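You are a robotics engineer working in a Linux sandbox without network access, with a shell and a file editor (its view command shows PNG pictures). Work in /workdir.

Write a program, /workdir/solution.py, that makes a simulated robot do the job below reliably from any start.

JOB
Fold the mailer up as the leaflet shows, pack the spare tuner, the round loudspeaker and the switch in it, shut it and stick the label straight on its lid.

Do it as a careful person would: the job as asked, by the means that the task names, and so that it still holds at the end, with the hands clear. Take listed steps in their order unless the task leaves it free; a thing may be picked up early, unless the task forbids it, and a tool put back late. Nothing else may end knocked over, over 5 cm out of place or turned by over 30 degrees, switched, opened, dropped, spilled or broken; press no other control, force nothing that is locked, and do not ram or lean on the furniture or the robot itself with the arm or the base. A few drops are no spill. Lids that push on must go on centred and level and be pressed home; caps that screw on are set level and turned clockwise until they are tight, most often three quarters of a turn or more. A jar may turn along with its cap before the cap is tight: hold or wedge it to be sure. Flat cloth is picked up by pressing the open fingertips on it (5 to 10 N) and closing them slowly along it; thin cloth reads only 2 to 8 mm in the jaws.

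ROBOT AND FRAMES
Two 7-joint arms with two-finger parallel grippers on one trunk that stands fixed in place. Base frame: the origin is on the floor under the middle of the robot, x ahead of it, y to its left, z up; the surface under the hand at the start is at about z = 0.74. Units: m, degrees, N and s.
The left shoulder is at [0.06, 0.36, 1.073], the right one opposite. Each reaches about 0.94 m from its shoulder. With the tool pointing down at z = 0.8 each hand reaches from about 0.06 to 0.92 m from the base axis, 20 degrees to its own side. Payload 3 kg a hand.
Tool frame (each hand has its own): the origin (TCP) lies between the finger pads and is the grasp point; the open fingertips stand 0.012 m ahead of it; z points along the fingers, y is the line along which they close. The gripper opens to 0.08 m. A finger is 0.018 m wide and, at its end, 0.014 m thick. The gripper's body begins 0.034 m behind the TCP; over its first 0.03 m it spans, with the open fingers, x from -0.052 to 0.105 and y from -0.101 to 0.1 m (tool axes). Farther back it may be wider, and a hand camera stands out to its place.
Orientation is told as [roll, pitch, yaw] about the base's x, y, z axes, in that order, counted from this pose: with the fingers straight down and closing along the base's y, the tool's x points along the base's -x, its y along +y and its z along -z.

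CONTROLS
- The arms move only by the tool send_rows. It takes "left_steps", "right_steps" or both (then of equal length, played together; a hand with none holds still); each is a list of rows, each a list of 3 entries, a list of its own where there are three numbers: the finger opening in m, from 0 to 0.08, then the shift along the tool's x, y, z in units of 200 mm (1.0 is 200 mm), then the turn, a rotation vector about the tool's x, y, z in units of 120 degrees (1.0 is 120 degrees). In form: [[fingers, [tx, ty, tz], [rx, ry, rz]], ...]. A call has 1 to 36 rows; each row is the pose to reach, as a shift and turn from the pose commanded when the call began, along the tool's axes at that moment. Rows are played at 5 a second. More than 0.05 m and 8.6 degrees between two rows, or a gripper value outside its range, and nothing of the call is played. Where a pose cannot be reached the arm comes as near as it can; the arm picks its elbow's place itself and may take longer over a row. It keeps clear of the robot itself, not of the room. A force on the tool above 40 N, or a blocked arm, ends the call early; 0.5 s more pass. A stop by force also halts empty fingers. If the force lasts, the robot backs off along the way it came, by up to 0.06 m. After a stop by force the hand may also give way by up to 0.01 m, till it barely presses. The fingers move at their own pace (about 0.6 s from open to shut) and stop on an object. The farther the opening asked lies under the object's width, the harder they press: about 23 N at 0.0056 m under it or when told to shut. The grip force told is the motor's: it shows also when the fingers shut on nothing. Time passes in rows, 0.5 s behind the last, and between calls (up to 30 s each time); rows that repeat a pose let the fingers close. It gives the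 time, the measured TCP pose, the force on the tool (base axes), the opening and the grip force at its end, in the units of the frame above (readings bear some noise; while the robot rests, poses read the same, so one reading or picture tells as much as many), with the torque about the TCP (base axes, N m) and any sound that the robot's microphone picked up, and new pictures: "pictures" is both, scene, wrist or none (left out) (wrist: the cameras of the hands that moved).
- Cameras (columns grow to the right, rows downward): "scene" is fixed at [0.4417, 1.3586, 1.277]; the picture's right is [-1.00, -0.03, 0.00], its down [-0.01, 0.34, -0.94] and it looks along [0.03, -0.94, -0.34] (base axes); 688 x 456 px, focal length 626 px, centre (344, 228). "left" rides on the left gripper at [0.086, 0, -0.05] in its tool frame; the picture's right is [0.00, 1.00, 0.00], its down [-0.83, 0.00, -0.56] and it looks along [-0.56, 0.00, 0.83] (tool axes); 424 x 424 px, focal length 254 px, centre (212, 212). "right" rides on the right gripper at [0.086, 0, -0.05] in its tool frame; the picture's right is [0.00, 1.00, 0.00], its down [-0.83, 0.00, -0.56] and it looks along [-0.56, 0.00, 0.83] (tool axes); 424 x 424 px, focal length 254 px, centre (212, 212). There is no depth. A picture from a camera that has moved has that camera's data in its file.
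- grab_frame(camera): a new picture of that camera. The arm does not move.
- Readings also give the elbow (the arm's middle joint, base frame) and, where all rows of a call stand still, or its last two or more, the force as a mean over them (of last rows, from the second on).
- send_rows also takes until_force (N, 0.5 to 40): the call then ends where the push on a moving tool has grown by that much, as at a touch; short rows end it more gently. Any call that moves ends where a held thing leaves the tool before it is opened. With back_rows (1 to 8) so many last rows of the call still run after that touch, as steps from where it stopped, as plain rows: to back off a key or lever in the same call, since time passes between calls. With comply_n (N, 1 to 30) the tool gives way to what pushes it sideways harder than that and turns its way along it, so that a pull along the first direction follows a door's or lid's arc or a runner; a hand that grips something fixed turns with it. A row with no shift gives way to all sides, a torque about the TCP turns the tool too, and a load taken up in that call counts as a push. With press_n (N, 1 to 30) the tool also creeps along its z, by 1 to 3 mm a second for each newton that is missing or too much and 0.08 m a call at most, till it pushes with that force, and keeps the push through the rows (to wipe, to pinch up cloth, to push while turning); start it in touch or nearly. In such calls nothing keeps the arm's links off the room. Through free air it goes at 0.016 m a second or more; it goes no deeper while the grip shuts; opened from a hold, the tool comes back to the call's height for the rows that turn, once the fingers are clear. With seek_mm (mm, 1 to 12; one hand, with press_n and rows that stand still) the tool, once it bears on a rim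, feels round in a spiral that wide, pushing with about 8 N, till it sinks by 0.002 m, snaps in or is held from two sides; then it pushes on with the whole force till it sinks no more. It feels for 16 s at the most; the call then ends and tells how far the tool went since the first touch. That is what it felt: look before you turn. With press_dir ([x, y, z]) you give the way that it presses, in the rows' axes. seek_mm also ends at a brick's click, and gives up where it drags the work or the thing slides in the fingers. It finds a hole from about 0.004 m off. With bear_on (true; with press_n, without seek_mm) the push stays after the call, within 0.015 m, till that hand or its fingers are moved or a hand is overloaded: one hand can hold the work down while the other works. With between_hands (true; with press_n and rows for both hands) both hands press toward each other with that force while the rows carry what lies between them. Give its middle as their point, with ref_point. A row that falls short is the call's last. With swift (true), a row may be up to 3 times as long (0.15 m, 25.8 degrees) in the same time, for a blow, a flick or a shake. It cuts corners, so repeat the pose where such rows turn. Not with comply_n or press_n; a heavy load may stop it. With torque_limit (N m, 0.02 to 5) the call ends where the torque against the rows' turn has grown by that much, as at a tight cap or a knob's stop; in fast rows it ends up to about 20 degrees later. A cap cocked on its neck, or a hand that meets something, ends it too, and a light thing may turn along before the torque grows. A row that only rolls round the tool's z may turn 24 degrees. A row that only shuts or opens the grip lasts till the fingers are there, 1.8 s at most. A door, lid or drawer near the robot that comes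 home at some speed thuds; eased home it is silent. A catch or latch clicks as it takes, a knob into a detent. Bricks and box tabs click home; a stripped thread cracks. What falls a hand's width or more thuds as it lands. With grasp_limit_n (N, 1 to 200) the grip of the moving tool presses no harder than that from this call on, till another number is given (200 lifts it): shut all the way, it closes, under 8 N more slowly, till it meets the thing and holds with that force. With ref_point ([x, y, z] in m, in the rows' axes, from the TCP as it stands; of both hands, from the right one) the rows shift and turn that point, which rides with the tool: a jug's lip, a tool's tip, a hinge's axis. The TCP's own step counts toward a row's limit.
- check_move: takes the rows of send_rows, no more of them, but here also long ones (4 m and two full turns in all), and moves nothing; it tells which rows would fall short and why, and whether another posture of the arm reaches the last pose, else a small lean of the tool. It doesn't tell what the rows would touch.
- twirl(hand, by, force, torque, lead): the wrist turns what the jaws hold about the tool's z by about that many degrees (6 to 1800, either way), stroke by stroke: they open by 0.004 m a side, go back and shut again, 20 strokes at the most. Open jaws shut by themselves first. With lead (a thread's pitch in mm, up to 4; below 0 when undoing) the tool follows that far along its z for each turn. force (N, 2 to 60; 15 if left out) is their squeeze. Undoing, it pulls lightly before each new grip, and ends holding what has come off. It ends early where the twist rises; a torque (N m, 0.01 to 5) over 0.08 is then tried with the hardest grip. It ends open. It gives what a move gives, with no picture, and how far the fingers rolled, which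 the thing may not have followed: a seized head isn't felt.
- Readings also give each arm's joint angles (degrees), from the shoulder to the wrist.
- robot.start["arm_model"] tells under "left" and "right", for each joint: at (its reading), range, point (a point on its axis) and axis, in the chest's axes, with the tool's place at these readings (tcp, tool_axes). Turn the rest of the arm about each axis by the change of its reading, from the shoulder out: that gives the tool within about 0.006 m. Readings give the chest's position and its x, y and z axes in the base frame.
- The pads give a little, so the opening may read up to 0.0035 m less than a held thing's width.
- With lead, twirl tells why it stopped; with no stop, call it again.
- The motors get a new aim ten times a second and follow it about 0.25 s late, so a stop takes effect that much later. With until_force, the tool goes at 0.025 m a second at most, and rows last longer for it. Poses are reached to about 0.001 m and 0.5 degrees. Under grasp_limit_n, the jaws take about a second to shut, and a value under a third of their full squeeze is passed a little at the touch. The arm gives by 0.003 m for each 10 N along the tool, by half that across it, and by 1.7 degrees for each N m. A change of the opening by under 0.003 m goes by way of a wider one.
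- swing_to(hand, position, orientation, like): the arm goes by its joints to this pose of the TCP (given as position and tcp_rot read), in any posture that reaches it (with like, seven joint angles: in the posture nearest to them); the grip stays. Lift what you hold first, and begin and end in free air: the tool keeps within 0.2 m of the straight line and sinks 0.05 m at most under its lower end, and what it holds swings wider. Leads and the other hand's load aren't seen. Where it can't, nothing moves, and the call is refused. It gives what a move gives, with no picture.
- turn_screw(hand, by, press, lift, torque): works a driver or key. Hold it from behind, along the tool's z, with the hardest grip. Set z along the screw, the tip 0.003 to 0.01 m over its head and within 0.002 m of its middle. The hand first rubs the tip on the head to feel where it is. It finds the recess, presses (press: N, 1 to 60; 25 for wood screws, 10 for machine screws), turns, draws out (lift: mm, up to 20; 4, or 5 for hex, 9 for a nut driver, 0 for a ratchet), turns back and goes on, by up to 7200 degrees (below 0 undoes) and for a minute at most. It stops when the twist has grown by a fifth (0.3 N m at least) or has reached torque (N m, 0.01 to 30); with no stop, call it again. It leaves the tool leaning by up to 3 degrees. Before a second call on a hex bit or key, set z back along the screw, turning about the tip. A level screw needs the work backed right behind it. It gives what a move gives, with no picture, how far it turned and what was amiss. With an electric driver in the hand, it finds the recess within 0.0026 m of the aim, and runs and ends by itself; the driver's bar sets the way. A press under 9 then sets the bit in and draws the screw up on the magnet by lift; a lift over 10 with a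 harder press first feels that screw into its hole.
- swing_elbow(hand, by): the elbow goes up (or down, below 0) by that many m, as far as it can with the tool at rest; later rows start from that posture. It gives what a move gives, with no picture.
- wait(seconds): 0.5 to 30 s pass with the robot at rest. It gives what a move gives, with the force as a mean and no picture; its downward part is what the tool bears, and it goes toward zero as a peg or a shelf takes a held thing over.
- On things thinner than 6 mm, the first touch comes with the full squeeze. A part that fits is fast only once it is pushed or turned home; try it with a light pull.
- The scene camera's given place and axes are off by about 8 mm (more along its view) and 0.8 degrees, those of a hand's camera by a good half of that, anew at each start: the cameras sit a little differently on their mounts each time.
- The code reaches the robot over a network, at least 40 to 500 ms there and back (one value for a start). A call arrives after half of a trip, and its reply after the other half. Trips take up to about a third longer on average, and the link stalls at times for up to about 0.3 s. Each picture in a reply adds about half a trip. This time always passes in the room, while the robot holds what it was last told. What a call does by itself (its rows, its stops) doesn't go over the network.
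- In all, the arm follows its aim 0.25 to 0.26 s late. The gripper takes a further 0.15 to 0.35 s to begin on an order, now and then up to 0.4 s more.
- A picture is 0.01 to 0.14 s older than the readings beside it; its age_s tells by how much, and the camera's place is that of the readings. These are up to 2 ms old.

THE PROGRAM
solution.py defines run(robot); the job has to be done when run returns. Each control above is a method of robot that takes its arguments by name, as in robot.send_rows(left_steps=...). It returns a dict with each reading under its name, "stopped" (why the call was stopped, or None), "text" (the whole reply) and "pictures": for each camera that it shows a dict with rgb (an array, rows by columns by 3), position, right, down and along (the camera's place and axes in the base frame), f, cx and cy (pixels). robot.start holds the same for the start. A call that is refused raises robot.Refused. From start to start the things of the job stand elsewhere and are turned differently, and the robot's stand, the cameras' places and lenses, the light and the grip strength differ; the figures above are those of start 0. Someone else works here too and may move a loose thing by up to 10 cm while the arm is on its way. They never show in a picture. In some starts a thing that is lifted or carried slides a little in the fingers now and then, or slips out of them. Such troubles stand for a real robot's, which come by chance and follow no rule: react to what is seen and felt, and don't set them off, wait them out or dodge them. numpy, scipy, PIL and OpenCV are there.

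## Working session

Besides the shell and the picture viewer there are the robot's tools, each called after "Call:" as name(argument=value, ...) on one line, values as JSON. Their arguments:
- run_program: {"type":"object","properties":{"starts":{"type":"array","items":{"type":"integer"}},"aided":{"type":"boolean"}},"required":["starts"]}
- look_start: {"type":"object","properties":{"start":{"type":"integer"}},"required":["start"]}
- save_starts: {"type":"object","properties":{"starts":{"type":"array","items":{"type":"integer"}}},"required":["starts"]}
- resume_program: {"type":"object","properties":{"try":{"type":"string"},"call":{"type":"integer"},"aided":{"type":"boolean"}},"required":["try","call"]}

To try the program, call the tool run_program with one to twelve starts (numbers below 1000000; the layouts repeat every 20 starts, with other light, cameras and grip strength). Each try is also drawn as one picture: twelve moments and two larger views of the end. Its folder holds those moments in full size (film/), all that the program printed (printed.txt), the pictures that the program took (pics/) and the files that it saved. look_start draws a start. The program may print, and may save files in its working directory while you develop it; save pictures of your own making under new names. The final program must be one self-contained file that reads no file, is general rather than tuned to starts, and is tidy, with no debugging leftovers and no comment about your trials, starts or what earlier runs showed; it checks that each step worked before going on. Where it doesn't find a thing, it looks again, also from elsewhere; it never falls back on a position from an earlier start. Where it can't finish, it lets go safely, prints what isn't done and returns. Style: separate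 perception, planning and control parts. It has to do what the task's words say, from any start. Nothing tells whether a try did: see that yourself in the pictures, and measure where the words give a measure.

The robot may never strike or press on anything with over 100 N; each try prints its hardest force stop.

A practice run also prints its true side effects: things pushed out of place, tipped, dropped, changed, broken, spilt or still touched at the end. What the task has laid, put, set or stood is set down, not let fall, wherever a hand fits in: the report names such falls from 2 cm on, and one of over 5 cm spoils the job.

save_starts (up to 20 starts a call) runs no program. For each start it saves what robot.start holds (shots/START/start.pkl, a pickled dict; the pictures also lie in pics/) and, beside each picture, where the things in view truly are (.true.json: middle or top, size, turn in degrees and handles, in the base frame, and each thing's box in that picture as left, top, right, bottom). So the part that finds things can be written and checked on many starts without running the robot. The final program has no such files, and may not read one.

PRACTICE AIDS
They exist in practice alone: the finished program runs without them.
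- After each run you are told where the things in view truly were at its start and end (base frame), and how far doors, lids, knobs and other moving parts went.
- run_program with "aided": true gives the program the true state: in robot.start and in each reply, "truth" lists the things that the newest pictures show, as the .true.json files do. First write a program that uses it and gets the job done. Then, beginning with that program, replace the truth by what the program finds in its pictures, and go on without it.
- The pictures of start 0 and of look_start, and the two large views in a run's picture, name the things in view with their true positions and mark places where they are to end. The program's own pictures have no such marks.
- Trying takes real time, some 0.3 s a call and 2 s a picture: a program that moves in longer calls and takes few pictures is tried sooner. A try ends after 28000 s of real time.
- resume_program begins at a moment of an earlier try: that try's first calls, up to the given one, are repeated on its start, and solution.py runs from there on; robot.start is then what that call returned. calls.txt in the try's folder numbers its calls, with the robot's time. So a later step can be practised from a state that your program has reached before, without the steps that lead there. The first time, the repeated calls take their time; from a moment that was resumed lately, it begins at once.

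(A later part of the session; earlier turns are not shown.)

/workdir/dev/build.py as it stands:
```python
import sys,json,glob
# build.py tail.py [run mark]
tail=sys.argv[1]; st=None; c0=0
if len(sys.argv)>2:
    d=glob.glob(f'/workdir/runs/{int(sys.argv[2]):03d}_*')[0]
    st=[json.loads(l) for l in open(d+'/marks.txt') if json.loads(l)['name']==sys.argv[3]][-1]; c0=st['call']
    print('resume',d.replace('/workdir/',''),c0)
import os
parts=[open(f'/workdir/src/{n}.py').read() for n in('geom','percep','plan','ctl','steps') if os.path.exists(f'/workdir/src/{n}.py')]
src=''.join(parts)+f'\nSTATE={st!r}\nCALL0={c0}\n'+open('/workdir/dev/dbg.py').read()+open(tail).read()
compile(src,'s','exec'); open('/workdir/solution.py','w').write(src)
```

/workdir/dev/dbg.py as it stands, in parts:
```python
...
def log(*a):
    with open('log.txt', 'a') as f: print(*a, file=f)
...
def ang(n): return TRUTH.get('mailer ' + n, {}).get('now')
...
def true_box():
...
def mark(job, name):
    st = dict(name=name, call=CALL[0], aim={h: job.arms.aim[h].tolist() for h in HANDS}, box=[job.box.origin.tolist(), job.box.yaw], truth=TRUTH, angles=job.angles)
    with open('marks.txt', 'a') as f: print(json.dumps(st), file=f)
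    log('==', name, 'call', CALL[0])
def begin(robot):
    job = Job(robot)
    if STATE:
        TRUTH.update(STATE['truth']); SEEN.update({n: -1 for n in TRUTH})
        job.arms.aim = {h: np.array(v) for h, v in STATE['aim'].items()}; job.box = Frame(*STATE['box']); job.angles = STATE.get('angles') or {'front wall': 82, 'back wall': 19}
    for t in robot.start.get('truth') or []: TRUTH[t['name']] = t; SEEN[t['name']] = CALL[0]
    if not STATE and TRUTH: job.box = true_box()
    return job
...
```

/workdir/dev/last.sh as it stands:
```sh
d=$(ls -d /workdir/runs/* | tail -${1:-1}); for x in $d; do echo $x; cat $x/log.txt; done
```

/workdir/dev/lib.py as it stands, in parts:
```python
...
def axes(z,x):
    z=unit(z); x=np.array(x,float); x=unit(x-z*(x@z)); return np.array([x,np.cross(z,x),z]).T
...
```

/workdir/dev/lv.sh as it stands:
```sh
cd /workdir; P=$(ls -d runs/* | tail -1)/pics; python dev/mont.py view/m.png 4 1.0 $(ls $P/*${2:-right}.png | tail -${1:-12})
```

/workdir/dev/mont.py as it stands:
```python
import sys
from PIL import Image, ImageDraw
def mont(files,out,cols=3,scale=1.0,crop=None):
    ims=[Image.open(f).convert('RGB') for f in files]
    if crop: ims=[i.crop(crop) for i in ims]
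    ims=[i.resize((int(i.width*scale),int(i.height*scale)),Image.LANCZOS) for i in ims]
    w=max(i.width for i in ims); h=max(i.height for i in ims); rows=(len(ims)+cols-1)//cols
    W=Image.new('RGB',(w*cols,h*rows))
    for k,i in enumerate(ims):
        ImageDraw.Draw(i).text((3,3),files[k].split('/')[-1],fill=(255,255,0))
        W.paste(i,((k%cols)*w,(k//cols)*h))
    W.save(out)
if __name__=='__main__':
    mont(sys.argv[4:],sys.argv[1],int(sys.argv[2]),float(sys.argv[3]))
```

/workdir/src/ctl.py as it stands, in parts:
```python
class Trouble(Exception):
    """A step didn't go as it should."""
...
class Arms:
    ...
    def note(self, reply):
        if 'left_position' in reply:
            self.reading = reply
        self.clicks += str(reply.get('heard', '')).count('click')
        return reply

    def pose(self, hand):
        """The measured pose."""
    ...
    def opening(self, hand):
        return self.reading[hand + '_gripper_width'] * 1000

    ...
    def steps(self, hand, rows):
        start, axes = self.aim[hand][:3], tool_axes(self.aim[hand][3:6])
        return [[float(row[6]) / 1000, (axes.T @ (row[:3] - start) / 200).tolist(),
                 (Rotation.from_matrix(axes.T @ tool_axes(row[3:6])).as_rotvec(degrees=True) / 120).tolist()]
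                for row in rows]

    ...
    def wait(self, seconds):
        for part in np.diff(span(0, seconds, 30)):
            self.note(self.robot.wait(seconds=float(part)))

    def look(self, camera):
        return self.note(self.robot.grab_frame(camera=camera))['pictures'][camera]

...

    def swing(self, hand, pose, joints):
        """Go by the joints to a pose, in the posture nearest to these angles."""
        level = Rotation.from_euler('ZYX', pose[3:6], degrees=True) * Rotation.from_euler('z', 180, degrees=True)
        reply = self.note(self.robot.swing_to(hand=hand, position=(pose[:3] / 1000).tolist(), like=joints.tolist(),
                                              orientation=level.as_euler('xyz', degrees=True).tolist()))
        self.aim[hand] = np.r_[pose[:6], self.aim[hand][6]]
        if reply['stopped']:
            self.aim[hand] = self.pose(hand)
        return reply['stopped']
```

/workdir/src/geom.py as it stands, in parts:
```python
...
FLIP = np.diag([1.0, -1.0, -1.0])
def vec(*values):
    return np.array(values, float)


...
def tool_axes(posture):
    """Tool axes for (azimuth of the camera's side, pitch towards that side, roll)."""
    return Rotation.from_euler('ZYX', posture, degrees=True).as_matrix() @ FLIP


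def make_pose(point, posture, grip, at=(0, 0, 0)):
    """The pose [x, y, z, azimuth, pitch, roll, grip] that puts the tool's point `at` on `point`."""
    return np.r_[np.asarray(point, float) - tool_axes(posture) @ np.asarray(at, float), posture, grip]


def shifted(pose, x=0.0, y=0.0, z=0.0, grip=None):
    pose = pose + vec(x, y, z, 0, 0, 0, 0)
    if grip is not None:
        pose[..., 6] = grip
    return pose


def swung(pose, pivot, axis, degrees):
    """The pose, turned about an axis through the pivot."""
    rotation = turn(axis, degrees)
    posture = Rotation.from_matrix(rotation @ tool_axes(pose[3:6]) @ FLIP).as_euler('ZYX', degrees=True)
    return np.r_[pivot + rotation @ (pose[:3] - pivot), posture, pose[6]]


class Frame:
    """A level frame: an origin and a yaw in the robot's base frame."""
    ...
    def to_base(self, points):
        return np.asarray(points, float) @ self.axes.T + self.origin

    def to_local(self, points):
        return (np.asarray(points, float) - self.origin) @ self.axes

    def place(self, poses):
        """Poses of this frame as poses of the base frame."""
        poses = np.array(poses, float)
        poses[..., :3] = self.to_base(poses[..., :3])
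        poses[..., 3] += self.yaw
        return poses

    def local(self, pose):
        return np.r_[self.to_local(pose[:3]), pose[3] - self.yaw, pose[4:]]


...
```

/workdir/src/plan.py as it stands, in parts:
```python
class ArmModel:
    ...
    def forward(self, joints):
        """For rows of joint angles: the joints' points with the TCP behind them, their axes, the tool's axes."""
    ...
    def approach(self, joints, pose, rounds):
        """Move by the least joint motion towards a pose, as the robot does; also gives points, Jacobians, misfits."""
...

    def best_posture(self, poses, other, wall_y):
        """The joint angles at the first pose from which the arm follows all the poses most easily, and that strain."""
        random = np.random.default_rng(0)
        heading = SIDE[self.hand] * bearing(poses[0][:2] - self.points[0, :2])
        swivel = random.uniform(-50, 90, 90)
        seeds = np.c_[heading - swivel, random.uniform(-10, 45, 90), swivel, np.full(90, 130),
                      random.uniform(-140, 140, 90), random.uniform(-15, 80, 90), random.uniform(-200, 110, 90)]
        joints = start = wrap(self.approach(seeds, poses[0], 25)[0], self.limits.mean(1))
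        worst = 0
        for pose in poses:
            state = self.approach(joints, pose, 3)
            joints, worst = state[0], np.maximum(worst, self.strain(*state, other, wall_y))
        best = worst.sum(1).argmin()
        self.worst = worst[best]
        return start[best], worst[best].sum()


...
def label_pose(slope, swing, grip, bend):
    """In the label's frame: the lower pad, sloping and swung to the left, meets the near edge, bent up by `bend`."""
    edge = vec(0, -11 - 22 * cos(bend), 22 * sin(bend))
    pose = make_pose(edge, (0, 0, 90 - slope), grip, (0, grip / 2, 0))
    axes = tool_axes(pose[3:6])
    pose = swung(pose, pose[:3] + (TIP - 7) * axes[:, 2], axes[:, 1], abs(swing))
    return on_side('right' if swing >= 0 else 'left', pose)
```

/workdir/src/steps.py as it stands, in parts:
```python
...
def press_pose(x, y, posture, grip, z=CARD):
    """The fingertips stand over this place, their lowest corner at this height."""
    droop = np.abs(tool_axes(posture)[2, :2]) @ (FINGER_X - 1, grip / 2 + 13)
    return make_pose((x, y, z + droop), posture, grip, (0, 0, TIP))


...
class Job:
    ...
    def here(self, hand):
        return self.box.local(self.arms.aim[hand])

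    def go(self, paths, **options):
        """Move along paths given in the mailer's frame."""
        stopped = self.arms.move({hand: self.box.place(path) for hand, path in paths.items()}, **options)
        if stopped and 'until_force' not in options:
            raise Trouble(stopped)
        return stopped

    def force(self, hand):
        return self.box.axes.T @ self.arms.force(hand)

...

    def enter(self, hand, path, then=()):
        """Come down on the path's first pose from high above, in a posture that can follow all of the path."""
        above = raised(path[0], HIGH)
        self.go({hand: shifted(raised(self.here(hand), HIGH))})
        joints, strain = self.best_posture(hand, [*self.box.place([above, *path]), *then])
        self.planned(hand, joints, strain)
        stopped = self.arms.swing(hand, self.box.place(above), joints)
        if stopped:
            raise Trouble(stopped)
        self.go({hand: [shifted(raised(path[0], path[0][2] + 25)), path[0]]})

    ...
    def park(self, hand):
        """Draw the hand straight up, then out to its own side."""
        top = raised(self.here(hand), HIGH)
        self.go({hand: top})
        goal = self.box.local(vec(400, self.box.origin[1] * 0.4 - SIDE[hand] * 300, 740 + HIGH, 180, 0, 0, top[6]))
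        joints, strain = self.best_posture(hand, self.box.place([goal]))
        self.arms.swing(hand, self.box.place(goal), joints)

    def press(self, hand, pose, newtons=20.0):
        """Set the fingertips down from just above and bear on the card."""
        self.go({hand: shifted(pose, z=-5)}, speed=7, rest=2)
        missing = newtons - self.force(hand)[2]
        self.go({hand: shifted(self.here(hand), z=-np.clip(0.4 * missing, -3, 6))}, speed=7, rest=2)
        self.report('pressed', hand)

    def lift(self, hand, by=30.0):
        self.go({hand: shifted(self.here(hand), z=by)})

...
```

Call:
resume_program(try="runs/046_start16", call=422, aided=true)

```text
start 16: the program ran to its end; ended at 1010 s after 38 calls; force stops 0; side effects: pc label is still touched; picture: runs/055_start16/film.png
truly, at the start (base frame, m): mailer middle [0.436, -0.097, 0.741], turned -15.0 degrees; spare tuner middle [0.423, 0.311, 0.753], turned -158.0 degrees; mailer inside top [0.437, -0.093, 0.743], turned -15.0 degrees; round loudspeaker middle [0.495, 0.346, 0.757], turned 112.0 degrees; switch middle [0.569, 0.377, 0.755], turned 112.0 degrees; label middle [0.436, -0.42, 0.815], turned -99.0 degrees; mailer right outer wall middle [0.553, -0.127, 0.741], turned to -0.0 degrees (shut 90.0, open 0.0); mailer right wall top middle [0.583, -0.135, 0.741], turned to 0.0 degrees (shut 90.0, open 0.0); mailer right front ear middle [0.525, -0.203, 0.741], turned to -0.0 degrees (shut 90.0, open 0.0); mailer right inner wall middle [0.612, -0.143, 0.741], turned to 0.0 degrees (shut 90.0, open 0.0); mailer right back ear middle [0.566, -0.048, 0.741], turned to 0.0 degrees (shut 90.0, open 0.0); mailer front wall middle [0.415, -0.175, 0.741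], turned to 0.0 degrees (shut 90.0, open 0.0); mailer back wall middle [0.456, -0.018, 0.741], turned to -0.0 degrees (shut 90.0, open 0.0); order board middle [0.495, 0.346, 0.743], turned 112.0 degrees; mailer right lid wing middle [0.575, 0.033, 0.741], turned to 0.0 degrees (shut 90.0, open 0.0); mailer tuck flap middle [0.496, 0.132, 0.741], turned to -0.0 degrees (shut 90.0, open 0.0)
truly, at the end (base frame, m): label middle [0.434, -0.42, 0.866], turned -99.0 degrees; label feeder middle [0.48, -0.427, 0.777], turned -99.0 degrees; order board middle [0.495, 0.346, 0.743], turned 112.0 degrees; mailer left wall top middle [0.507, 0.086, 0.797], turned to 89.4 degrees (shut 90.0, open 0.0); mailer right wall top middle [0.509, -0.095, 0.797], turned to 85.6 degrees (shut 90.0, open 0.0); mailer left outer wall middle [0.507, 0.089, 0.769], turned to 89.5 degrees (shut 90.0, open 0.0); mailer left lid wing middle [0.508, 0.075, 0.774], turned to 95.6 degrees (shut 90.0, open 0.0); mailer right inner wall middle [0.509, -0.091, 0.77], turned to 93.7 degrees (shut 90.0, open 0.0); mailer lid middle [0.508, -0.005, 0.794], turned to 91.3 degrees (shut 90.0, open 0.0); mailer front wall middle [0.453, -0.005, 0.769], turned to 87.6 degrees (shut 90.0, open 0.0)
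truly, parts that move: mailer right outer wall turns from 90 (shut) to 0 (open) degrees: -0 at the start, -0 to -0 on the way, -0 at the end; mailer right wall top turns from 90 (shut) to 0 (open) degrees: 0 at the start, 0 to 85.6 on the way, 85.6 at the end; mailer right front ear turns from 90 (shut) to 0 (open) degrees: -0 at the start, -0 to -0 on the way, -0 at the end; mailer right inner wall turns from 90 (shut) to 0 (open) degrees: 0 at the start, 0 to 93.7 on the way, 93.7 at the end; mailer right back ear turns from 90 (shut) to 0 (open) degrees: 0 at the start, 0 to 0 on the way, 0 at the end; mailer front wall turns from 90 (shut) to 0 (open) degrees: 0 at the start, 0 to 87.6 on the way, 87.6 at the end; mailer back wall turns from 90 (shut) to 0 (open) degrees: -0 at the start, -0 to -0 on the way, -0 at the end; mailer right lid wing turns from 90 (shut) to 0 (open) degrees: 0 at the start, 0 to 0 on the way, 0 at the end
```

```bash
cd /workdir; sh dev/last.sh | cut -c1-250; sh dev/lv.sh 8
```

```text
/workdir/runs/055_start16
424 924.3 pull [ -2.7 -28.1  20.7] F [  0.    6.  -14.4] g0.2 label [ 0.  0. 13.] -99.0 4 [0.82, 0.836] feeder 4
[14, 12, 12, 11, 10, 10, 10, 8, 9, 8, 8, 9, 9, 8, 8, 8, 8, 8, 8, 8, 8, 8, 5, 0]
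449 989.1 after [ -2.9 -30.   23.2] F [0.  0.1 0.1] g0.2 label [ 0.  0. 11.] -99.0 14 [0.815, 0.837] feeder 0
== free call 449
451 990.8 16 [ -2.6 -29.8  29.9] F [-0.1  0.1  0.4] g0.2 label [ 0.  0. 14.] -99.0 22 [0.815, 0.844] feeder 0
453 992.8 24 [ -2.4 -31.2  38.2] F [-0.2  0.2  0.4] g0.2 label [ 0.3 -2.  19. ] -99.0 33 [0.815, 0.852] feeder 0
455 995.2 36 [ -2.1 -30.   50.1] F [-0.1 -0.1 -0.1] g0.2 label [ 0.5 -3.  28. ] -99.0 42 [0.821, 0.866] feeder 0
457 998.2 60 [ -2.1 -29.2  72.4] F [-0.1 -0.2  0.3] g0.2 label [ 0.3 -2.  51. ] -99.0 42 [0.843, 0.888] feeder 0
460 1009.1 later [ -2.  -29.3  72.4] F [-0.1  0.   0.1] g0.2 label [ 0.3 -2.  51. ] -99.0 42 [0.843, 0.888] feeder 0
== up call 460
```

View /workdir/view/m.png

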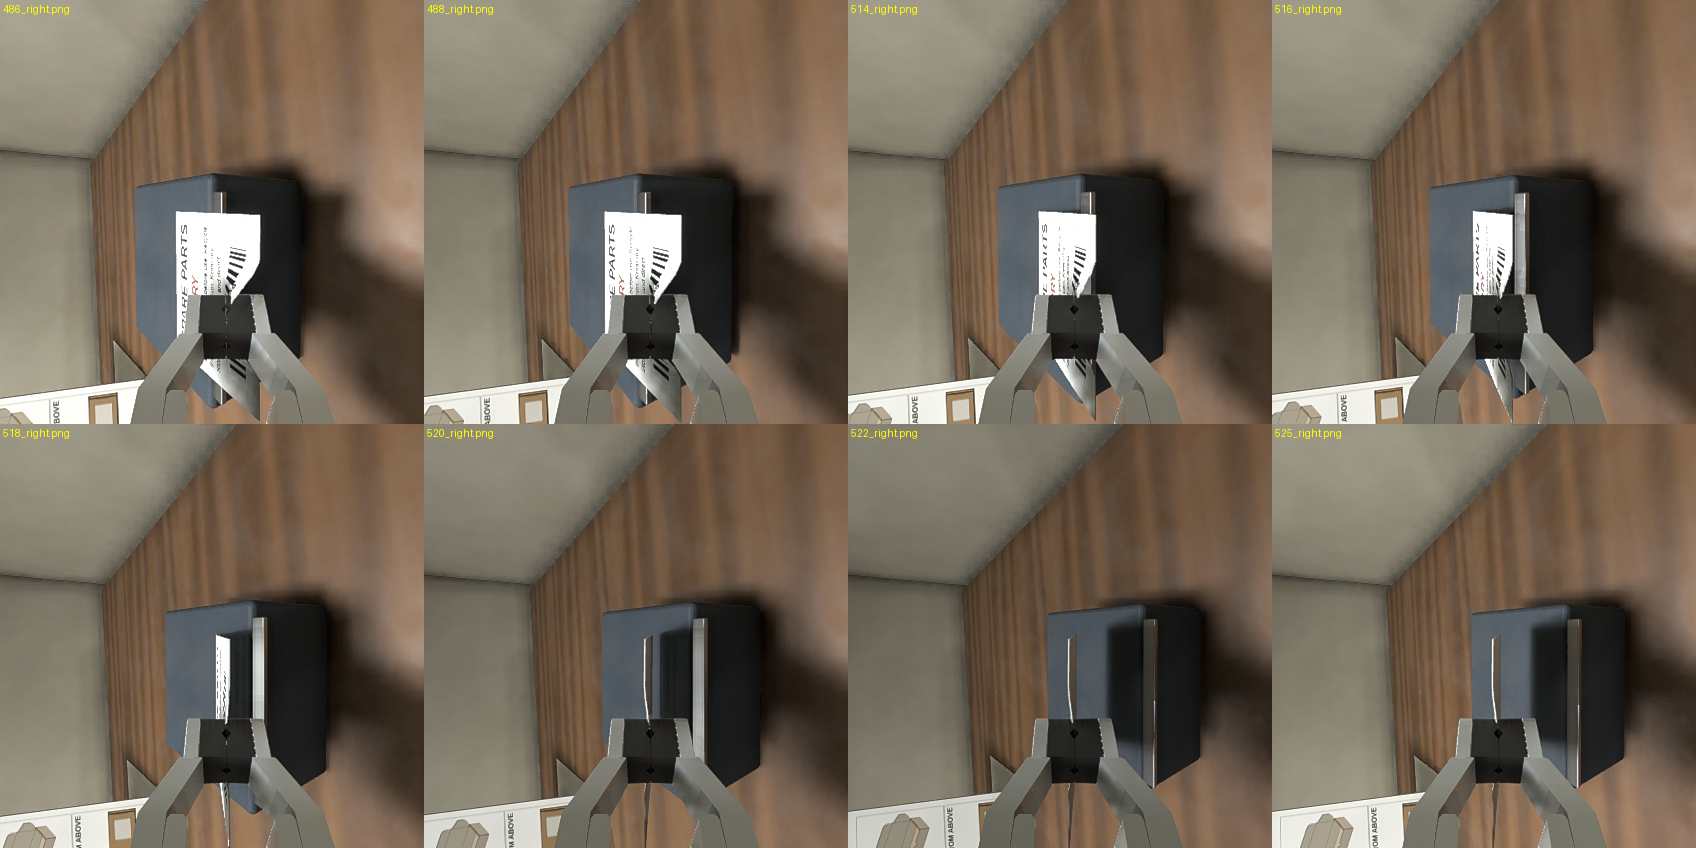

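```bash
cd /workdir; cat > dev/t2.py <<'E'
def run(robot):
    job = begin(robot); A = job.arms
    try:
        L = Frame((436, -420, 815), -99)
        A.look('scene'); job.box = true_box()
        G = Frame(job.box.to_base((15, 0, 55.5)), job.box.yaw)
        loc = lambda p: job.box.local(G.place(p))
        def rep(tag, cams='right', F=G):
            for c in cams.split(): A.look(c)
            t = TRUTH['label']; h = 'right'; b = job.box.to_local(true_box().origin)
            log(CALL[0], tag, F.local(A.pose(h))[:3], 'F', F.axes.T @ A.force(h), 'g%.1f' % A.opening(h), 'label', F.to_local(vec(*t['centre']) * 1000), t['yaw'], t.get('tilt'), t['foot_top_z'], 'box', b[:2], 'lid', ang('lid'))
        p = shifted(label_pose(36, 32, 16, 20), y=-2, grip=0)
        job.go({'right': shifted(job.here('right'), z=70)})
        job.enter('right', [loc(shifted(p, z=60)), loc(shifted(p, z=5)), loc(shifted(p, y=-30, z=10))])
        rep('above', 'right scene')
        mark(job, 'above')
        for z in (30, 20, 12, 8, 6):
            job.go({'right': loc(shifted(p, z=z))}, speed=15, rest=2); rep(z)
        mark(job, 'laid')
        job.go({'right': loc(shifted(p, z=6, grip=8))}, rest=3); rep('open')
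        for y in (-3, -8, -16, -25):
            job.go({'right': loc(shifted(p, y=y, z=6 - y * 0.7, grip=8))}, speed=8, rest=2); rep(y)
        rep('end', 'scene')
        mark(job, 'off')
    except Trouble as e:
        log('TROUBLE', e)
E
python dev/build.py dev/t2.py 55 up
```

```text
resume runs/055_start16 460
```

Call:
resume_program(try="runs/055_start16", call=460, aided=true)

```text
start 16: the program crashed; ended at 1012 s after 4 calls; force stops 0; side effects: pc label is still touched; picture: runs/056_start16/film.png
truly, at the start (base frame, m): mailer middle [0.436, -0.097, 0.741], turned -15.0 degrees; spare tuner middle [0.423, 0.311, 0.753], turned -158.0 degrees; mailer inside top [0.437, -0.093, 0.743], turned -15.0 degrees; round loudspeaker middle [0.495, 0.346, 0.757], turned 112.0 degrees; switch middle [0.569, 0.377, 0.755], turned 112.0 degrees; label middle [0.436, -0.42, 0.815], turned -99.0 degrees; mailer right outer wall middle [0.553, -0.127, 0.741], turned to -0.0 degrees (shut 90.0, open 0.0); mailer right wall top middle [0.583, -0.135, 0.741], turned to 0.0 degrees (shut 90.0, open 0.0); mailer right front ear middle [0.525, -0.203, 0.741], turned to -0.0 degrees (shut 90.0, open 0.0); mailer right inner wall middle [0.612, -0.143, 0.741], turned to 0.0 degrees (shut 90.0, open 0.0); mailer right back ear middle [0.566, -0.048, 0.741], turned to 0.0 degrees (shut 90.0, open 0.0); mailer front wall middle [0.415, -0.175, 0.741], turned to 0.0 degrees (shut 90.0, open 0.0); mailer back wall middle [0.456, -0.018, 0.741], turned to -0.0 degrees (shut 90.0, open 0.0); order board middle [0.495, 0.346, 0.743], turned 112.0 degrees; mailer right lid wing middle [0.575, 0.033, 0.741], turned to 0.0 degrees (shut 90.0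, open 0.0); mailer tuck flap middle [0.496, 0.132, 0.741], turned to -0.0 degrees (shut 90.0, open 0.0)
truly, at the end (base frame, m): label middle [0.431, -0.419, 1.002], turned -99.0 degrees; label feeder middle [0.48, -0.427, 0.777], turned -99.0 degrees; order board middle [0.495, 0.346, 0.743], turned 112.0 degrees; mailer left wall top middle [0.507, 0.086, 0.797], turned to 89.4 degrees (shut 90.0, open 0.0); mailer left outer wall middle [0.507, 0.089, 0.769], turned to 89.5 degrees (shut 90.0, open 0.0); mailer left lid wing middle [0.508, 0.075, 0.774], turned to 95.6 degrees (shut 90.0, open 0.0); mailer lid middle [0.508, -0.005, 0.794], turned to 91.3 degrees (shut 90.0, open 0.0); mailer front wall middle [0.453, -0.005, 0.769], turned to 87.6 degrees (shut 90.0, open 0.0); mailer right wall top middle [0.509, -0.095, 0.797], turned to 85.6 degrees (shut 90.0, open 0.0); mailer right inner wall middle [0.509, -0.091, 0.77], turned to 93.7 degrees (shut 90.0, open 0.0)
truly, parts that move: mailer right outer wall turns from 90 (shut) to 0 (open) degrees: -0 at the start, -0 to -0 on the way, -0 at the end; mailer right wall top turns from 90 (shut) to 0 (open) degrees: 0 at the start, 0 to 85.6 on the way, 85.6 at the end; mailer right front ear turns from 90 (shut) to 0 (open) degrees: -0 at the start, -0 to -0 on the way, -0 at the end; mailer right inner wall turns from 90 (shut) to 0 (open) degrees: 0 at the start, 0 to 93.7 on the way, 93.7 at the end; mailer right back ear turns from 90 (shut) to 0 (open) degrees: 0 at the start, 0 to 0 on the way, 0 at the end; mailer front wall turns from 90 (shut) to 0 (open) degrees: 0 at the start, 0 to 87.6 on the way, 87.6 at the end; mailer back wall turns from 90 (shut) to 0 (open) degrees: -0 at the start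, -0 to -0 on the way, -0 at the end; mailer right lid wing turns from 90 (shut) to 0 (open) degrees: 0 at the start, 0 to 0 on the way, 0 at the end
Traceback (most recent call last):
  File "solution.py", line 975, in run
    job.enter('right', [loc(shifted(p, z=60)), loc(shifted(p, z=5)), loc(shifted(p, y=-30, z=10))])
    ~~~~~~~~~^^^^^^^^^^^^^^^^^^^^^^^^^^^^^^^^^^^^^^^^^^^^^^^^^^^^^^^^^^^^^^^^^^^^^^^^^^^^^^^^^^^^^^
  File "solution.py", line 529, in enter
    stopped = self.arms.swing(hand, self.box.place(above), joints)
  File "solution.py", line 458, in swing
    reply = self.note(self.robot.swing_to(hand=hand, position=(pose[:3] / 1000).tolist(), like=joints.tolist(),
                      ~~~~~~~~~~~~~~~~~~~^^^^^^^^^^^^^^^^^^^^^^^^^^^^^^^^^^^^^^^^^^^^^^^^^^^^^^^^^^^^^^^^^^^^^^
Refused: it found no way there; nothing moved
```

```bash
cd /workdir; sh dev/last.sh | cut -c1-250; P=$(ls -d runs/* | tail -1)/pics; python dev/mont.py view/m.png 4 0.75 $(ls $P/*right.png | tail -8)
```

```text
/workdir/runs/056_start16
   posture right [  6.  12.  52. 125. -71.  80.  21.] strain 0.4 [0.  0.  0.  0.  0.  0.2 0.1 0. ]
ls: cannot access 'runs/056_start16/pics/*right.png': No such file or directory
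Traceback (most recent call last):
  File "/workdir/dev/mont.py", line 14, in <module>
    mont(sys.argv[4:],sys.argv[1],int(sys.argv[2]),float(sys.argv[3]))
    ~~~~^^^^^^^^^^^^^^^^^^^^^^^^^^^^^^^^^^^^^^^^^^^^^^^^^^^^^^^^^^^^^^
  File "/workdir/dev/mont.py", line 7, in mont
    w=max(i.width for i in ims); h=max(i.height for i in ims); rows=(len(ims)+cols-1)//cols
ValueError: max() iterable argument is empty
```

View /workdir/view/m.png

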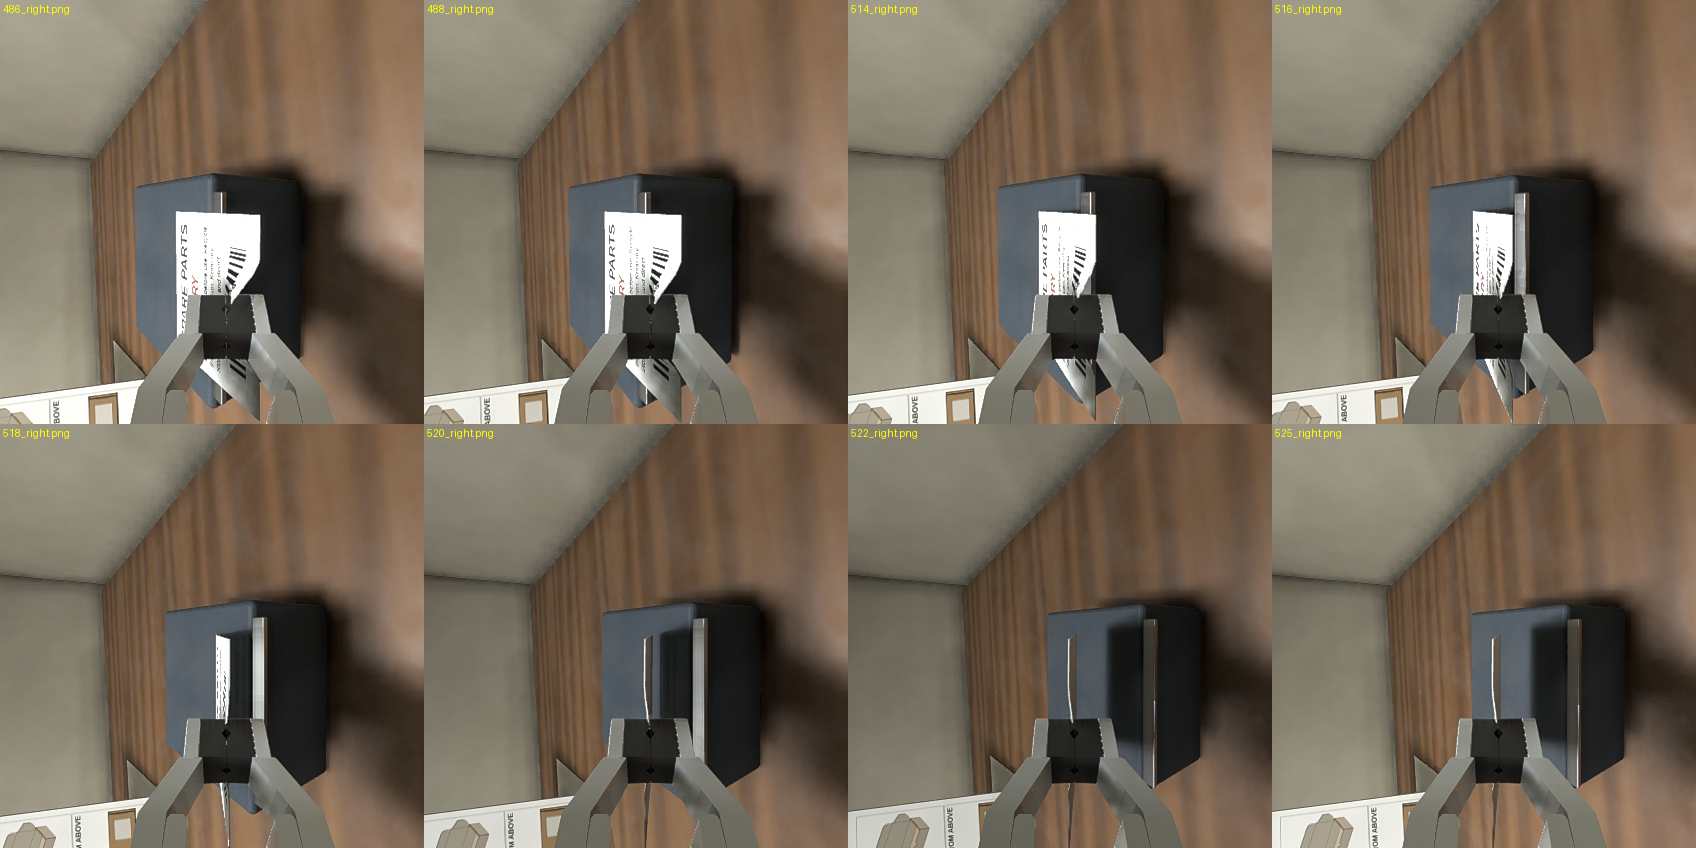

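```bash
cd /workdir; python - <<'E'
import re
s=open('src/ctl.py').read()
old=s[s.index("    def swing(self"):]
new='''    def swing(self, hand, pose, joints):
        """Go by the joints to a pose, in the posture nearest to these angles; tell whether there was a way."""
        level = Rotation.from_euler('ZYX', pose[3:6], degrees=True) * Rotation.from_euler('z', 180, degrees=True)
        try:
            reply = self.note(self.robot.swing_to(hand=hand, position=(pose[:3] / 1000).tolist(), like=joints.tolist(),
                                                  orientation=level.as_euler('xyz', degrees=True).tolist()))
        except self.robot.Refused:
            return False
        self.aim[hand] = np.r_[pose[:6], self.aim[hand][6]]
        if reply['stopped']:
            self.aim[hand] = self.pose(hand)
            raise Trouble(reply['stopped'])
        return True
'''
open('src/ctl.py','w').write(s.replace(old,new))
s=open('src/plan.py').read()
s=s.replace('''    def best_posture(self, poses''','''    def halfway(self, first, last):
        """A pose, with its joint angles, on the way between two postures, up and away from the trunk."""
        joints = (first + last)[None] / 2
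        ends = self.forward(np.array([first, last]))[0][:, 7]
        point = np.r_[max(ends[:, 0].mean(), 480), ends[:, 1].mean(), ends[:, 2].max() + 20]
        pose = np.r_[point, posture_of(self.forward(joints)[2][0]), 0]
        return pose, self.approach(joints, pose, 12)[0][0]

    def best_posture(self, poses''')
open('src/plan.py','w').write(s)
s=open('src/geom.py').read()
s=s.replace('''def make_pose(''','''def posture_of(axes):
    return Rotation.from_matrix(axes @ FLIP).as_euler('ZYX', degrees=True)


def make_pose(''')
s=s.replace('''    posture = Rotation.from_matrix(rotation @ tool_axes(pose[3:6]) @ FLIP).as_euler('ZYX', degrees=True)
    return np.r_[pivot + rotation @ (pose[:3] - pivot), posture, pose[6]]''','''    return np.r_[pivot + rotation @ (pose[:3] - pivot), posture_of(rotation @ tool_axes(pose[3:6])), pose[6]]''')
open('src/geom.py','w').write(s)
s=open('src/steps.py').read()
s=s.replace('''        stopped = self.arms.swing(hand, self.box.place(above), joints)
        if stopped:
            raise Trouble(stopped)
''','''        self.travel(hand, self.box.place(above), joints)
''')
s=s.replace('''        self.arms.swing(hand, self.box.place(goal), joints)''','''        self.travel(hand, self.box.place(goal), joints)''')
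s=s.replace('''    def enter(self''','''    def travel(self, hand, pose, joints, splits=2):
        """Swing to a pose of the base frame; where there is no direct way, by way of postures in between."""
        if self.arms.swing(hand, pose, joints):
            return
        if not splits:
            raise Trouble(f'the {hand} arm finds no way')
        log('   split', hand)
        self.travel(hand, *self.models[hand].halfway(self.arms.joints(hand), joints), splits - 1)
        self.travel(hand, pose, joints, splits - 1)

    def enter(self''')
open('src/steps.py','w').write(s)
E
python dev/build.py dev/t2.py 55 up
```

```text
resume runs/055_start16 460
```

Call:
resume_program(try="runs/055_start16", call=460, aided=true)

```text
start 16: the program ran to its end; ended at 1042 s after 30 calls; force stops 0; side effects: pc label is still touched; picture: runs/057_start16/film.png
truly, at the start (base frame, m): mailer middle [0.436, -0.097, 0.741], turned -15.0 degrees; spare tuner middle [0.423, 0.311, 0.753], turned -158.0 degrees; mailer inside top [0.437, -0.093, 0.743], turned -15.0 degrees; round loudspeaker middle [0.495, 0.346, 0.757], turned 112.0 degrees; switch middle [0.569, 0.377, 0.755], turned 112.0 degrees; label middle [0.436, -0.42, 0.815], turned -99.0 degrees; mailer right outer wall middle [0.553, -0.127, 0.741], turned to -0.0 degrees (shut 90.0, open 0.0); mailer right wall top middle [0.583, -0.135, 0.741], turned to 0.0 degrees (shut 90.0, open 0.0); mailer right front ear middle [0.525, -0.203, 0.741], turned to -0.0 degrees (shut 90.0, open 0.0); mailer right inner wall middle [0.612, -0.143, 0.741], turned to 0.0 degrees (shut 90.0, open 0.0); mailer right back ear middle [0.566, -0.048, 0.741], turned to 0.0 degrees (shut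 90.0, open 0.0); mailer front wall middle [0.415, -0.175, 0.741], turned to 0.0 degrees (shut 90.0, open 0.0); mailer back wall middle [0.456, -0.018, 0.741], turned to -0.0 degrees (shut 90.0, open 0.0); order board middle [0.495, 0.346, 0.743], turned 112.0 degrees; mailer right lid wing middle [0.575, 0.033, 0.741], turned to 0.0 degrees (shut 90.0, open 0.0); mailer tuck flap middle [0.496, 0.132, 0.741], turned to -0.0 degrees (shut 90.0, open 0.0)
truly, at the end (base frame, m): label middle [0.483, -0.019, 0.812], turned -89.0 degrees; mailer front wall middle [0.451, -0.005, 0.769], turned to 87.5 degrees (shut 90.0, open 0.0); mailer lid middle [0.506, -0.005, 0.794], turned to 91.1 degrees (shut 90.0, open 0.0); mailer tuck flap middle [0.455, -0.005, 0.768], turned to 88.3 degrees (shut 90.0, open 0.0); mailer right wall top middle [0.506, -0.095, 0.797], turned to 85.6 degrees (shut 90.0, open 0.0); mailer right front ear middle [0.475, -0.095, 0.769], turned to 89.5 degrees (shut 90.0, open 0.0); mailer right lid wing middle [0.507, -0.086, 0.774], turned to 93.1 degrees (shut 90.0, open 0.0); mailer right inner wall middle [0.506, -0.091, 0.77], turned to 93.7 degrees (shut 90.0, open 0.0); mailer right outer wall middle [0.506, -0.099, 0.769], turned to 89.5 degrees (shut 90.0, open 0.0); mailer left wall top middle [0.505, 0.085, 0.797], turned to 89.4 degrees (shut 90.0, open 0.0); mailer left lid wing middle [0.505, 0.075, 0.774], turned to 95.6 degrees (shut 90.0, open 0.0); mailer back wall middle [0.558, -0.005, 0.769], turned to 91.4 degrees (shut 90.0, open 0.0); mailer left inner wall middle [0.505, 0.081, 0.77], turned to 89.8 degrees (shut 90.0, open 0.0); mailer left outer wall middle [0.505, 0.089, 0.769], turned to 89.5 degrees (shut 90.0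, open 0.0); order board middle [0.495, 0.346, 0.743], turned 112.0 degrees; mailer leaflet middle [0.832, -0.035, 0.873], turned -91.0 degrees
truly, parts that move: mailer right outer wall turns from 90 (shut) to 0 (open) degrees: -0 at the start, -0 to 89.5 on the way, 89.5 at the end; mailer right wall top turns from 90 (shut) to 0 (open) degrees: 0 at the start, 0 to 85.6 on the way, 85.6 at the end; mailer right front ear turns from 90 (shut) to 0 (open) degrees: -0 at the start, -0 to 89.5 on the way, 89.5 at the end; mailer right inner wall turns from 90 (shut) to 0 (open) degrees: 0 at the start, 0 to 93.7 on the way, 93.7 at the end; mailer right back ear turns from 90 (shut) to 0 (open) degrees: 0 at the start, 0 to 0 on the way, 0 at the end; mailer front wall turns from 90 (shut) to 0 (open) degrees: 0 at the start, 0 to 87.6 on the way, 87.5 at the end; mailer back wall turns from 90 (shut) to 0 (open) degrees: -0 at the start, -0 to 91.4 on the way, 91.4 at the end; mailer right lid wing turns from 90 (shut) to 0 (open) degrees: 0 at the start, 0 to 93.1 on the way, 93.1 at the end
```

```bash
cd /workdir; sh dev/last.sh | cut -c1-250; P=$(ls -d runs/* | tail -1)/pics; python dev/mont.py view/m.png 4 0.75 $(ls $P/*right.png | tail -8)
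```

```text
/workdir/runs/057_start16
   posture right [  6.  12.  52. 125. -71.  80.  21.] strain 0.4 [0.  0.  0.  0.  0.  0.2 0.1 0. ]
   split right
468 above [ -2.4 -28.5  75.8] F [-0.6 -0.9  0.1] g0.4 label [ 0.4 -0.9 53.5] -89.0 42 [0.827, 0.872] box [0.5 0.1] lid 91.3
== above call 468
470 30 [ -2.3 -29.1  43.3] F [ 0.1 -0.3 -0.3] g0.4 label [ 0.4 -0.9 21.5] -89.0 38 [0.797, 0.838] box [0.5 0.1] lid 91.3
472 20 [ -3.  -28.9  33. ] F [-0.2 -0.2  0.1] g0.4 label [-0.5  2.1 16.5] -89.0 23 [0.797, 0.827] box [0.5 0.1] lid 91.3
474 12 [ -2.4 -28.9  25.8] F [ 0.1  0.  -0.3] g0.4 label [ 0.5  2.1 12.5] -89.0 14 [0.797, 0.82] box [0.5 0.1] lid 91.2
476 8 [ -2.6 -28.9  22.1] F [-0.1 -0.1  0.1] g0.4 label [-0.5  2.1 11.5] -89.0 10 [0.797, 0.816] box [0.5 0.1] lid 91.2
478 6 [ -2.6 -28.7  19.5] F [0.4 0.3 0.6] g0.4 label [0.5 2.1 9.5] -89.0 7 [0.797, 0.814] box [0.5 0.1] lid 91.2
== laid call 478
480 open [ -2.8 -28.   21.1] F [0.4 1.5 4.8] g6.7 label [-0.5  4.1  9.5] -89.0 11 [0.797, 0.813] box [0.5 0.1] lid 91.2
482 -3 [ -2.3 -30.9  22.3] F [-0.2  0.3  0.7] g7.6 label [0.5 1.1 9.5] -89.0 12 [0.797, 0.814] box [0.5 0.1] lid 91.2
484 -8 [ -3.9 -36.4  25.3] F [0.2 0.  0.1] g7.7 label [-1.6 -4.9 11.5] -89.0 15 [0.797, 0.816] box [0.5 0.1] lid 91.1
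486 -16 [ -3.1 -45.   30.7] F [ 0.3  0.2 -0.1] g7.7 label [ -0.6 -14.9  13.5] -89.0 20 [0.796, 0.822] box [0.5 0.1] lid 91.1
488 -25 [ -2.8 -53.6  37. ] F [-0.   0.1 -0.1] g7.7 label [ -0.7 -24.9  16.5] -89.0 27 [0.796, 0.828] box [0.5 0.1] lid 91.1
489 end [ -2.8 -53.6  37. ] F [-0.   0.1 -0.1] g7.7 label [ -0.7 -24.9  16.5] -89.0 27 [0.796, 0.828] box [0.5 0.1] lid 91.1
== off call 489
```

```bash
cd /workdir; cat > dev/t2.py <<'E'
def run(robot):
    job = begin(robot); A = job.arms
    try:
        G = Frame(job.box.to_base((15, 0, 55.5)), job.box.yaw)
        loc = lambda p: job.box.local(G.place(p))
        def rep(tag, cams='left', F=G):
            for c in cams.split(): A.look(c)
            t = TRUTH['label']; h = 'right'; b = job.box.to_local(vec(*TRUTH['mailer lid']['centre']) * 1000)
            log(CALL[0], tag, F.local(A.pose(h))[:3], 'F', F.axes.T @ A.force(h), 'g%.1f' % A.opening(h), 'L', F.local(A.pose('left'))[:3], F.axes.T @ A.force('left'), 'label', F.to_local(vec(*t['centre']) * 1000), t['yaw'], t.get('tilt'), t['foot_top_z'], 'box', b[:2], 'lid', ang('lid'))
        p = shifted(label_pose(36, 32, 16, 20), y=-2, grip=0)
        job.go({'right': loc(shifted(p, z=9))}, speed=10)
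        hold = loc(press_pose(0, 24, (90, 28, 0), 14, 1))
        job.enter('left', [shifted(hold, z=25, y=30), shifted(hold, z=6)])
        job.go({'left': shifted(hold, z=6)}, speed=40); rep('over')
        job.press('left', hold, 9); rep('pressed')
        mark(job, 'pressed')
        job.go({'right': loc(shifted(p, z=11, grip=6))}, rest=3); rep('open')
        for y in (-1, -2, -4):
            job.go({'right': loc(shifted(p, y=y, z=11 - y * 0.7, grip=6))}, speed=8, rest=2); rep(y)
        S = []
        for k in range(40):
            if np.linalg.norm(A.force('right')) < 1.2: break
            A.wait(2); S.append(round(float(np.linalg.norm(A.force('right')))))
        log(S)
        for y in (-8, -16, -25):
            job.go({'right': loc(shifted(p, y=y, z=11 - y * 0.7, grip=6))}, speed=8, rest=2); rep(y)
        job.lift('left', 30)
        rep('end', 'scene left')
        mark(job, 'off')
    except Trouble as e:
        log('TROUBLE', e)
E
python dev/build.py dev/t2.py 57 laid
```

```text
resume runs/057_start16 478
```

Call:
resume_program(try="runs/057_start16", call=478, aided=true)

```text
start 16: the program ran to its end; ended at 1060 s after 26 calls; force stops 0; side effects: none; picture: runs/058_start16/film.png
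truly, at the start (base frame, m): mailer middle [0.436, -0.097, 0.741], turned -15.0 degrees; spare tuner middle [0.423, 0.311, 0.753], turned -158.0 degrees; mailer inside top [0.437, -0.093, 0.743], turned -15.0 degrees; round loudspeaker middle [0.495, 0.346, 0.757], turned 112.0 degrees; switch middle [0.569, 0.377, 0.755], turned 112.0 degrees; label middle [0.436, -0.42, 0.815], turned -99.0 degrees; mailer right outer wall middle [0.553, -0.127, 0.741], turned to -0.0 degrees (shut 90.0, open 0.0); mailer right wall top middle [0.583, -0.135, 0.741], turned to 0.0 degrees (shut 90.0, open 0.0); mailer right front ear middle [0.525, -0.203, 0.741], turned to -0.0 degrees (shut 90.0, open 0.0); mailer right inner wall middle [0.612, -0.143, 0.741], turned to 0.0 degrees (shut 90.0, open 0.0); mailer right back ear middle [0.566, -0.048, 0.741], turned to 0.0 degrees (shut 90.0, open 0.0); mailer front wall middle [0.415, -0.175, 0.741], turned to 0.0 degrees (shut 90.0, open 0.0); mailer back wall middle [0.456, -0.018, 0.741], turned to -0.0 degrees (shut 90.0, open 0.0); order board middle [0.495, 0.346, 0.743], turned 112.0 degrees; mailer right lid wing middle [0.575, 0.033, 0.741], turned to 0.0 degrees (shut 90.0, open 0.0); mailer tuck flap middle [0.496, 0.132, 0.741], turned to -0.0 degrees (shut 90.0, open 0.0)
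truly, at the end (base frame, m): mailer middle [0.508, -0.005, 0.741], turned -89.0 degrees; label middle [0.511, -0.019, 0.796], turned -89.0 degrees; mailer lid middle [0.509, -0.005, 0.794], turned to 91.3 degrees (shut 90.0, open 0.0); mailer front wall middle [0.453, -0.005, 0.769], turned to 87.5 degrees (shut 90.0, open 0.0); mailer tuck flap middle [0.457, -0.005, 0.768], turned to 88.1 degrees (shut 90.0, open 0.0); mailer back wall middle [0.561, -0.004, 0.769], turned to 91.2 degrees (shut 90.0, open 0.0); mailer right wall top middle [0.509, -0.095, 0.797], turned to 85.5 degrees (shut 90.0, open 0.0); mailer right lid wing middle [0.51, -0.086, 0.774], turned to 93.1 degrees (shut 90.0, open 0.0); mailer right inner wall middle [0.509, -0.091, 0.77], turned to 93.7 degrees (shut 90.0, open 0.0); mailer right front ear middle [0.478, -0.095, 0.769], turned to 89.4 degrees (shut 90.0, open 0.0); mailer right outer wall middle [0.509, -0.098, 0.769], turned to 89.5 degrees (shut 90.0, open 0.0); mailer left wall top middle [0.507, 0.086, 0.797], turned to 89.4 degrees (shut 90.0, open 0.0); mailer left inner wall middle [0.507, 0.082, 0.77], turned to 89.8 degrees (shut 90.0, open 0.0); mailer left outer wall middle [0.507, 0.089, 0.769], turned to 89.5 degrees (shut 90.0, open 0.0); mailer leaflet middle [0.832, -0.035, 0.873], turned -91.0 degrees; order board middle [0.495, 0.346, 0.743], turned 112.0 degrees
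truly, parts that move: mailer right outer wall turns from 90 (shut) to 0 (open) degrees: -0 at the start, -0 to 89.5 on the way, 89.5 at the end; mailer right wall top turns from 90 (shut) to 0 (open) degrees: 0 at the start, 0 to 85.6 on the way, 85.5 at the end; mailer right front ear turns from 90 (shut) to 0 (open) degrees: -0 at the start, -0 to 89.5 on the way, 89.4 at the end; mailer right inner wall turns from 90 (shut) to 0 (open) degrees: 0 at the start, 0 to 93.7 on the way, 93.7 at the end; mailer right back ear turns from 90 (shut) to 0 (open) degrees: 0 at the start, 0 to 0 on the way, 0 at the end; mailer front wall turns from 90 (shut) to 0 (open) degrees: 0 at the start, 0 to 87.6 on the way, 87.5 at the end; mailer back wall turns from 90 (shut) to 0 (open) degrees: -0 at the start, -0 to 91.3 on the way, 91.2 at the end; mailer right lid wing turns from 90 (shut) to 0 (open) degrees: 0 at the start, 0 to 93.1 on the way, 93.1 at the end
```

```bash
cd /workdir; sh dev/last.sh | cut -c1-250; P=$(ls -d runs/* | tail -1)/pics; python dev/mont.py view/m.png 4 0.75 $(ls $P/*left.png | tail -12)
```

```text
/workdir/runs/058_start16
   posture left [  12.   36.   28.   76.    1.   94. -141.] strain 21.7 [ 0.   0.1 21.3  0.   0.1  0.1  0.1  0. ]
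484 over [ -2.6 -27.6  21.8] F [-0.2  0.5 -0.2] g0.2 L [ 1.1 30.9 20.2] [-0.3 -0.7 -0.3] label [-0.5  4.1 11.5] -89.0 9 [0.797, 0.816] box [0.5 0.1] lid 91.2
[486] pressed l:[16.1 30.7 72.5] F[ 2.1 -1.5  9.1] g14.1 | d(0.2,0.2,0.2) z-0 t0 bw=91 fw=88 llw?=96 l=91 rlw=93 tf=88
487 pressed [ -2.5 -27.2  21.7] F [-0.3  2.  -0.9] g0.2 L [ 1.1 30.7 17. ] [ 2.1 -1.5  9.1] label [ 0.5  4.1 10.5] -89.0 17 [0.796, 0.816] box [0.5 0.1] lid 91.3
== pressed call 487
489 open [ -3.1 -28.2  25.4] F [-0.6  1.6 -0.5] g6.7 L [ 0.8 30.7 17. ] [ 1.6 -1.5  9. ] label [-0.5  4.1 10.5] -89.0 13 [0.796, 0.815] box [0.5 0.1] lid 91.3
491 -1 [ -2.4 -30.   25.5] F [ 0.1  0.  -0.2] g6.7 L [ 0.8 30.8 17. ] [ 1.4 -1.5  8.8] label [-0.5  3.1  9.5] -89.0 12 [0.796, 0.814] box [0.5 0.1] lid 91.3
493 -2 [ -2.2 -31.   26.5] F [ 0.1 -0.2 -0.2] g6.7 L [ 0.8 30.8 17. ] [ 1.5 -1.5  9.1] label [-0.5  3.1  9.5] -89.0 11 [0.796, 0.814] box [0.5 0.1] lid 91.3
495 -4 [ -2.9 -33.1  28. ] F [-0.3 -0.2 -0.1] g6.7 L [ 0.7 30.8 17. ] [ 1.5 -1.   9.2] label [-0.5  4.1  9.5] -89.0 11 [0.796, 0.814] box [0.5 0.1] lid 91.3
[]
497 -8 [ -3.  -36.9  30.2] F [ 0.2  0.  -0.1] g6.7 L [ 0.7 30.8 17. ] [ 1.1 -1.3  8.9] label [-0.5  3.1  1.5] -89.0 3 [0.796, 0.799] box [0.5 0.1] lid 91.3
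499 -16 [ -3.2 -44.5  35.1] F [-0.2 -0.3 -0.1] g6.7 L [ 0.7 30.9 17. ] [ 0.1 -2.4  9.7] label [-0.5  3.1  1.5] -89.0 3 [0.796, 0.799] box [0.5 1.1] lid 91.3
501 -25 [ -2.7 -53.2  42.9] F [-0.1 -0.  -0.1] g6.7 L [ 0.7 30.9 17. ] [-0.1 -2.2  9.5] label [-0.5  3.1  1.5] -89.0 3 [0.796, 0.799] box [0.5 1.1] lid 91.3
504 end [ -2.7 -53.1  42.9] F [-0.3  0.3  1.2] g6.7 L [ 0.3 28.7 43. ] [0.1 0.2 0. ] label [-0.5  3.1  0.5] -89.0 3 [0.794, 0.798] box [0.5 1.1] lid 91.3
== off call 504
```

```bash
cd /workdir; for d in runs/053_* runs/054_*; do stat -c '%y %n' $d/solution.py $d/log.txt $d/film.png | cut -c12-19,36-; done; python dev/mont.py view/m.png 5 0.55 $(for s in $(seq 0 19); do echo shots/$s/pics/000_scene.png; done)
```

```text
22:38:16 runs/053_start11/solution.py
22:40:09 runs/053_start11/log.txt
00:00:00 runs/053_start11/film.png
22:48:45 runs/054_start0/solution.py
22:48:58 runs/054_start0/log.txt
00:00:00 runs/054_start0/film.png
22:48:33 runs/054_start1/solution.py
22:50:12 runs/054_start1/log.txt
00:00:00 runs/054_start1/film.png
22:48:31 runs/054_start11/solution.py
22:49:30 runs/054_start11/log.txt
00:00:00 runs/054_start11/film.png
22:48:31 runs/054_start6/solution.py
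22:48:45 runs/054_start6/log.txt
00:00:00 runs/054_start6/film.png
22:48:31 runs/054_start7/solution.py
22:50:19 runs/054_start7/log.txt
00:00:00 runs/054_start7/film.png
22:48:45 runs/054_start9/solution.py
22:48:53 runs/054_start9/log.txt
00:00:00 runs/054_start9/film.png
```

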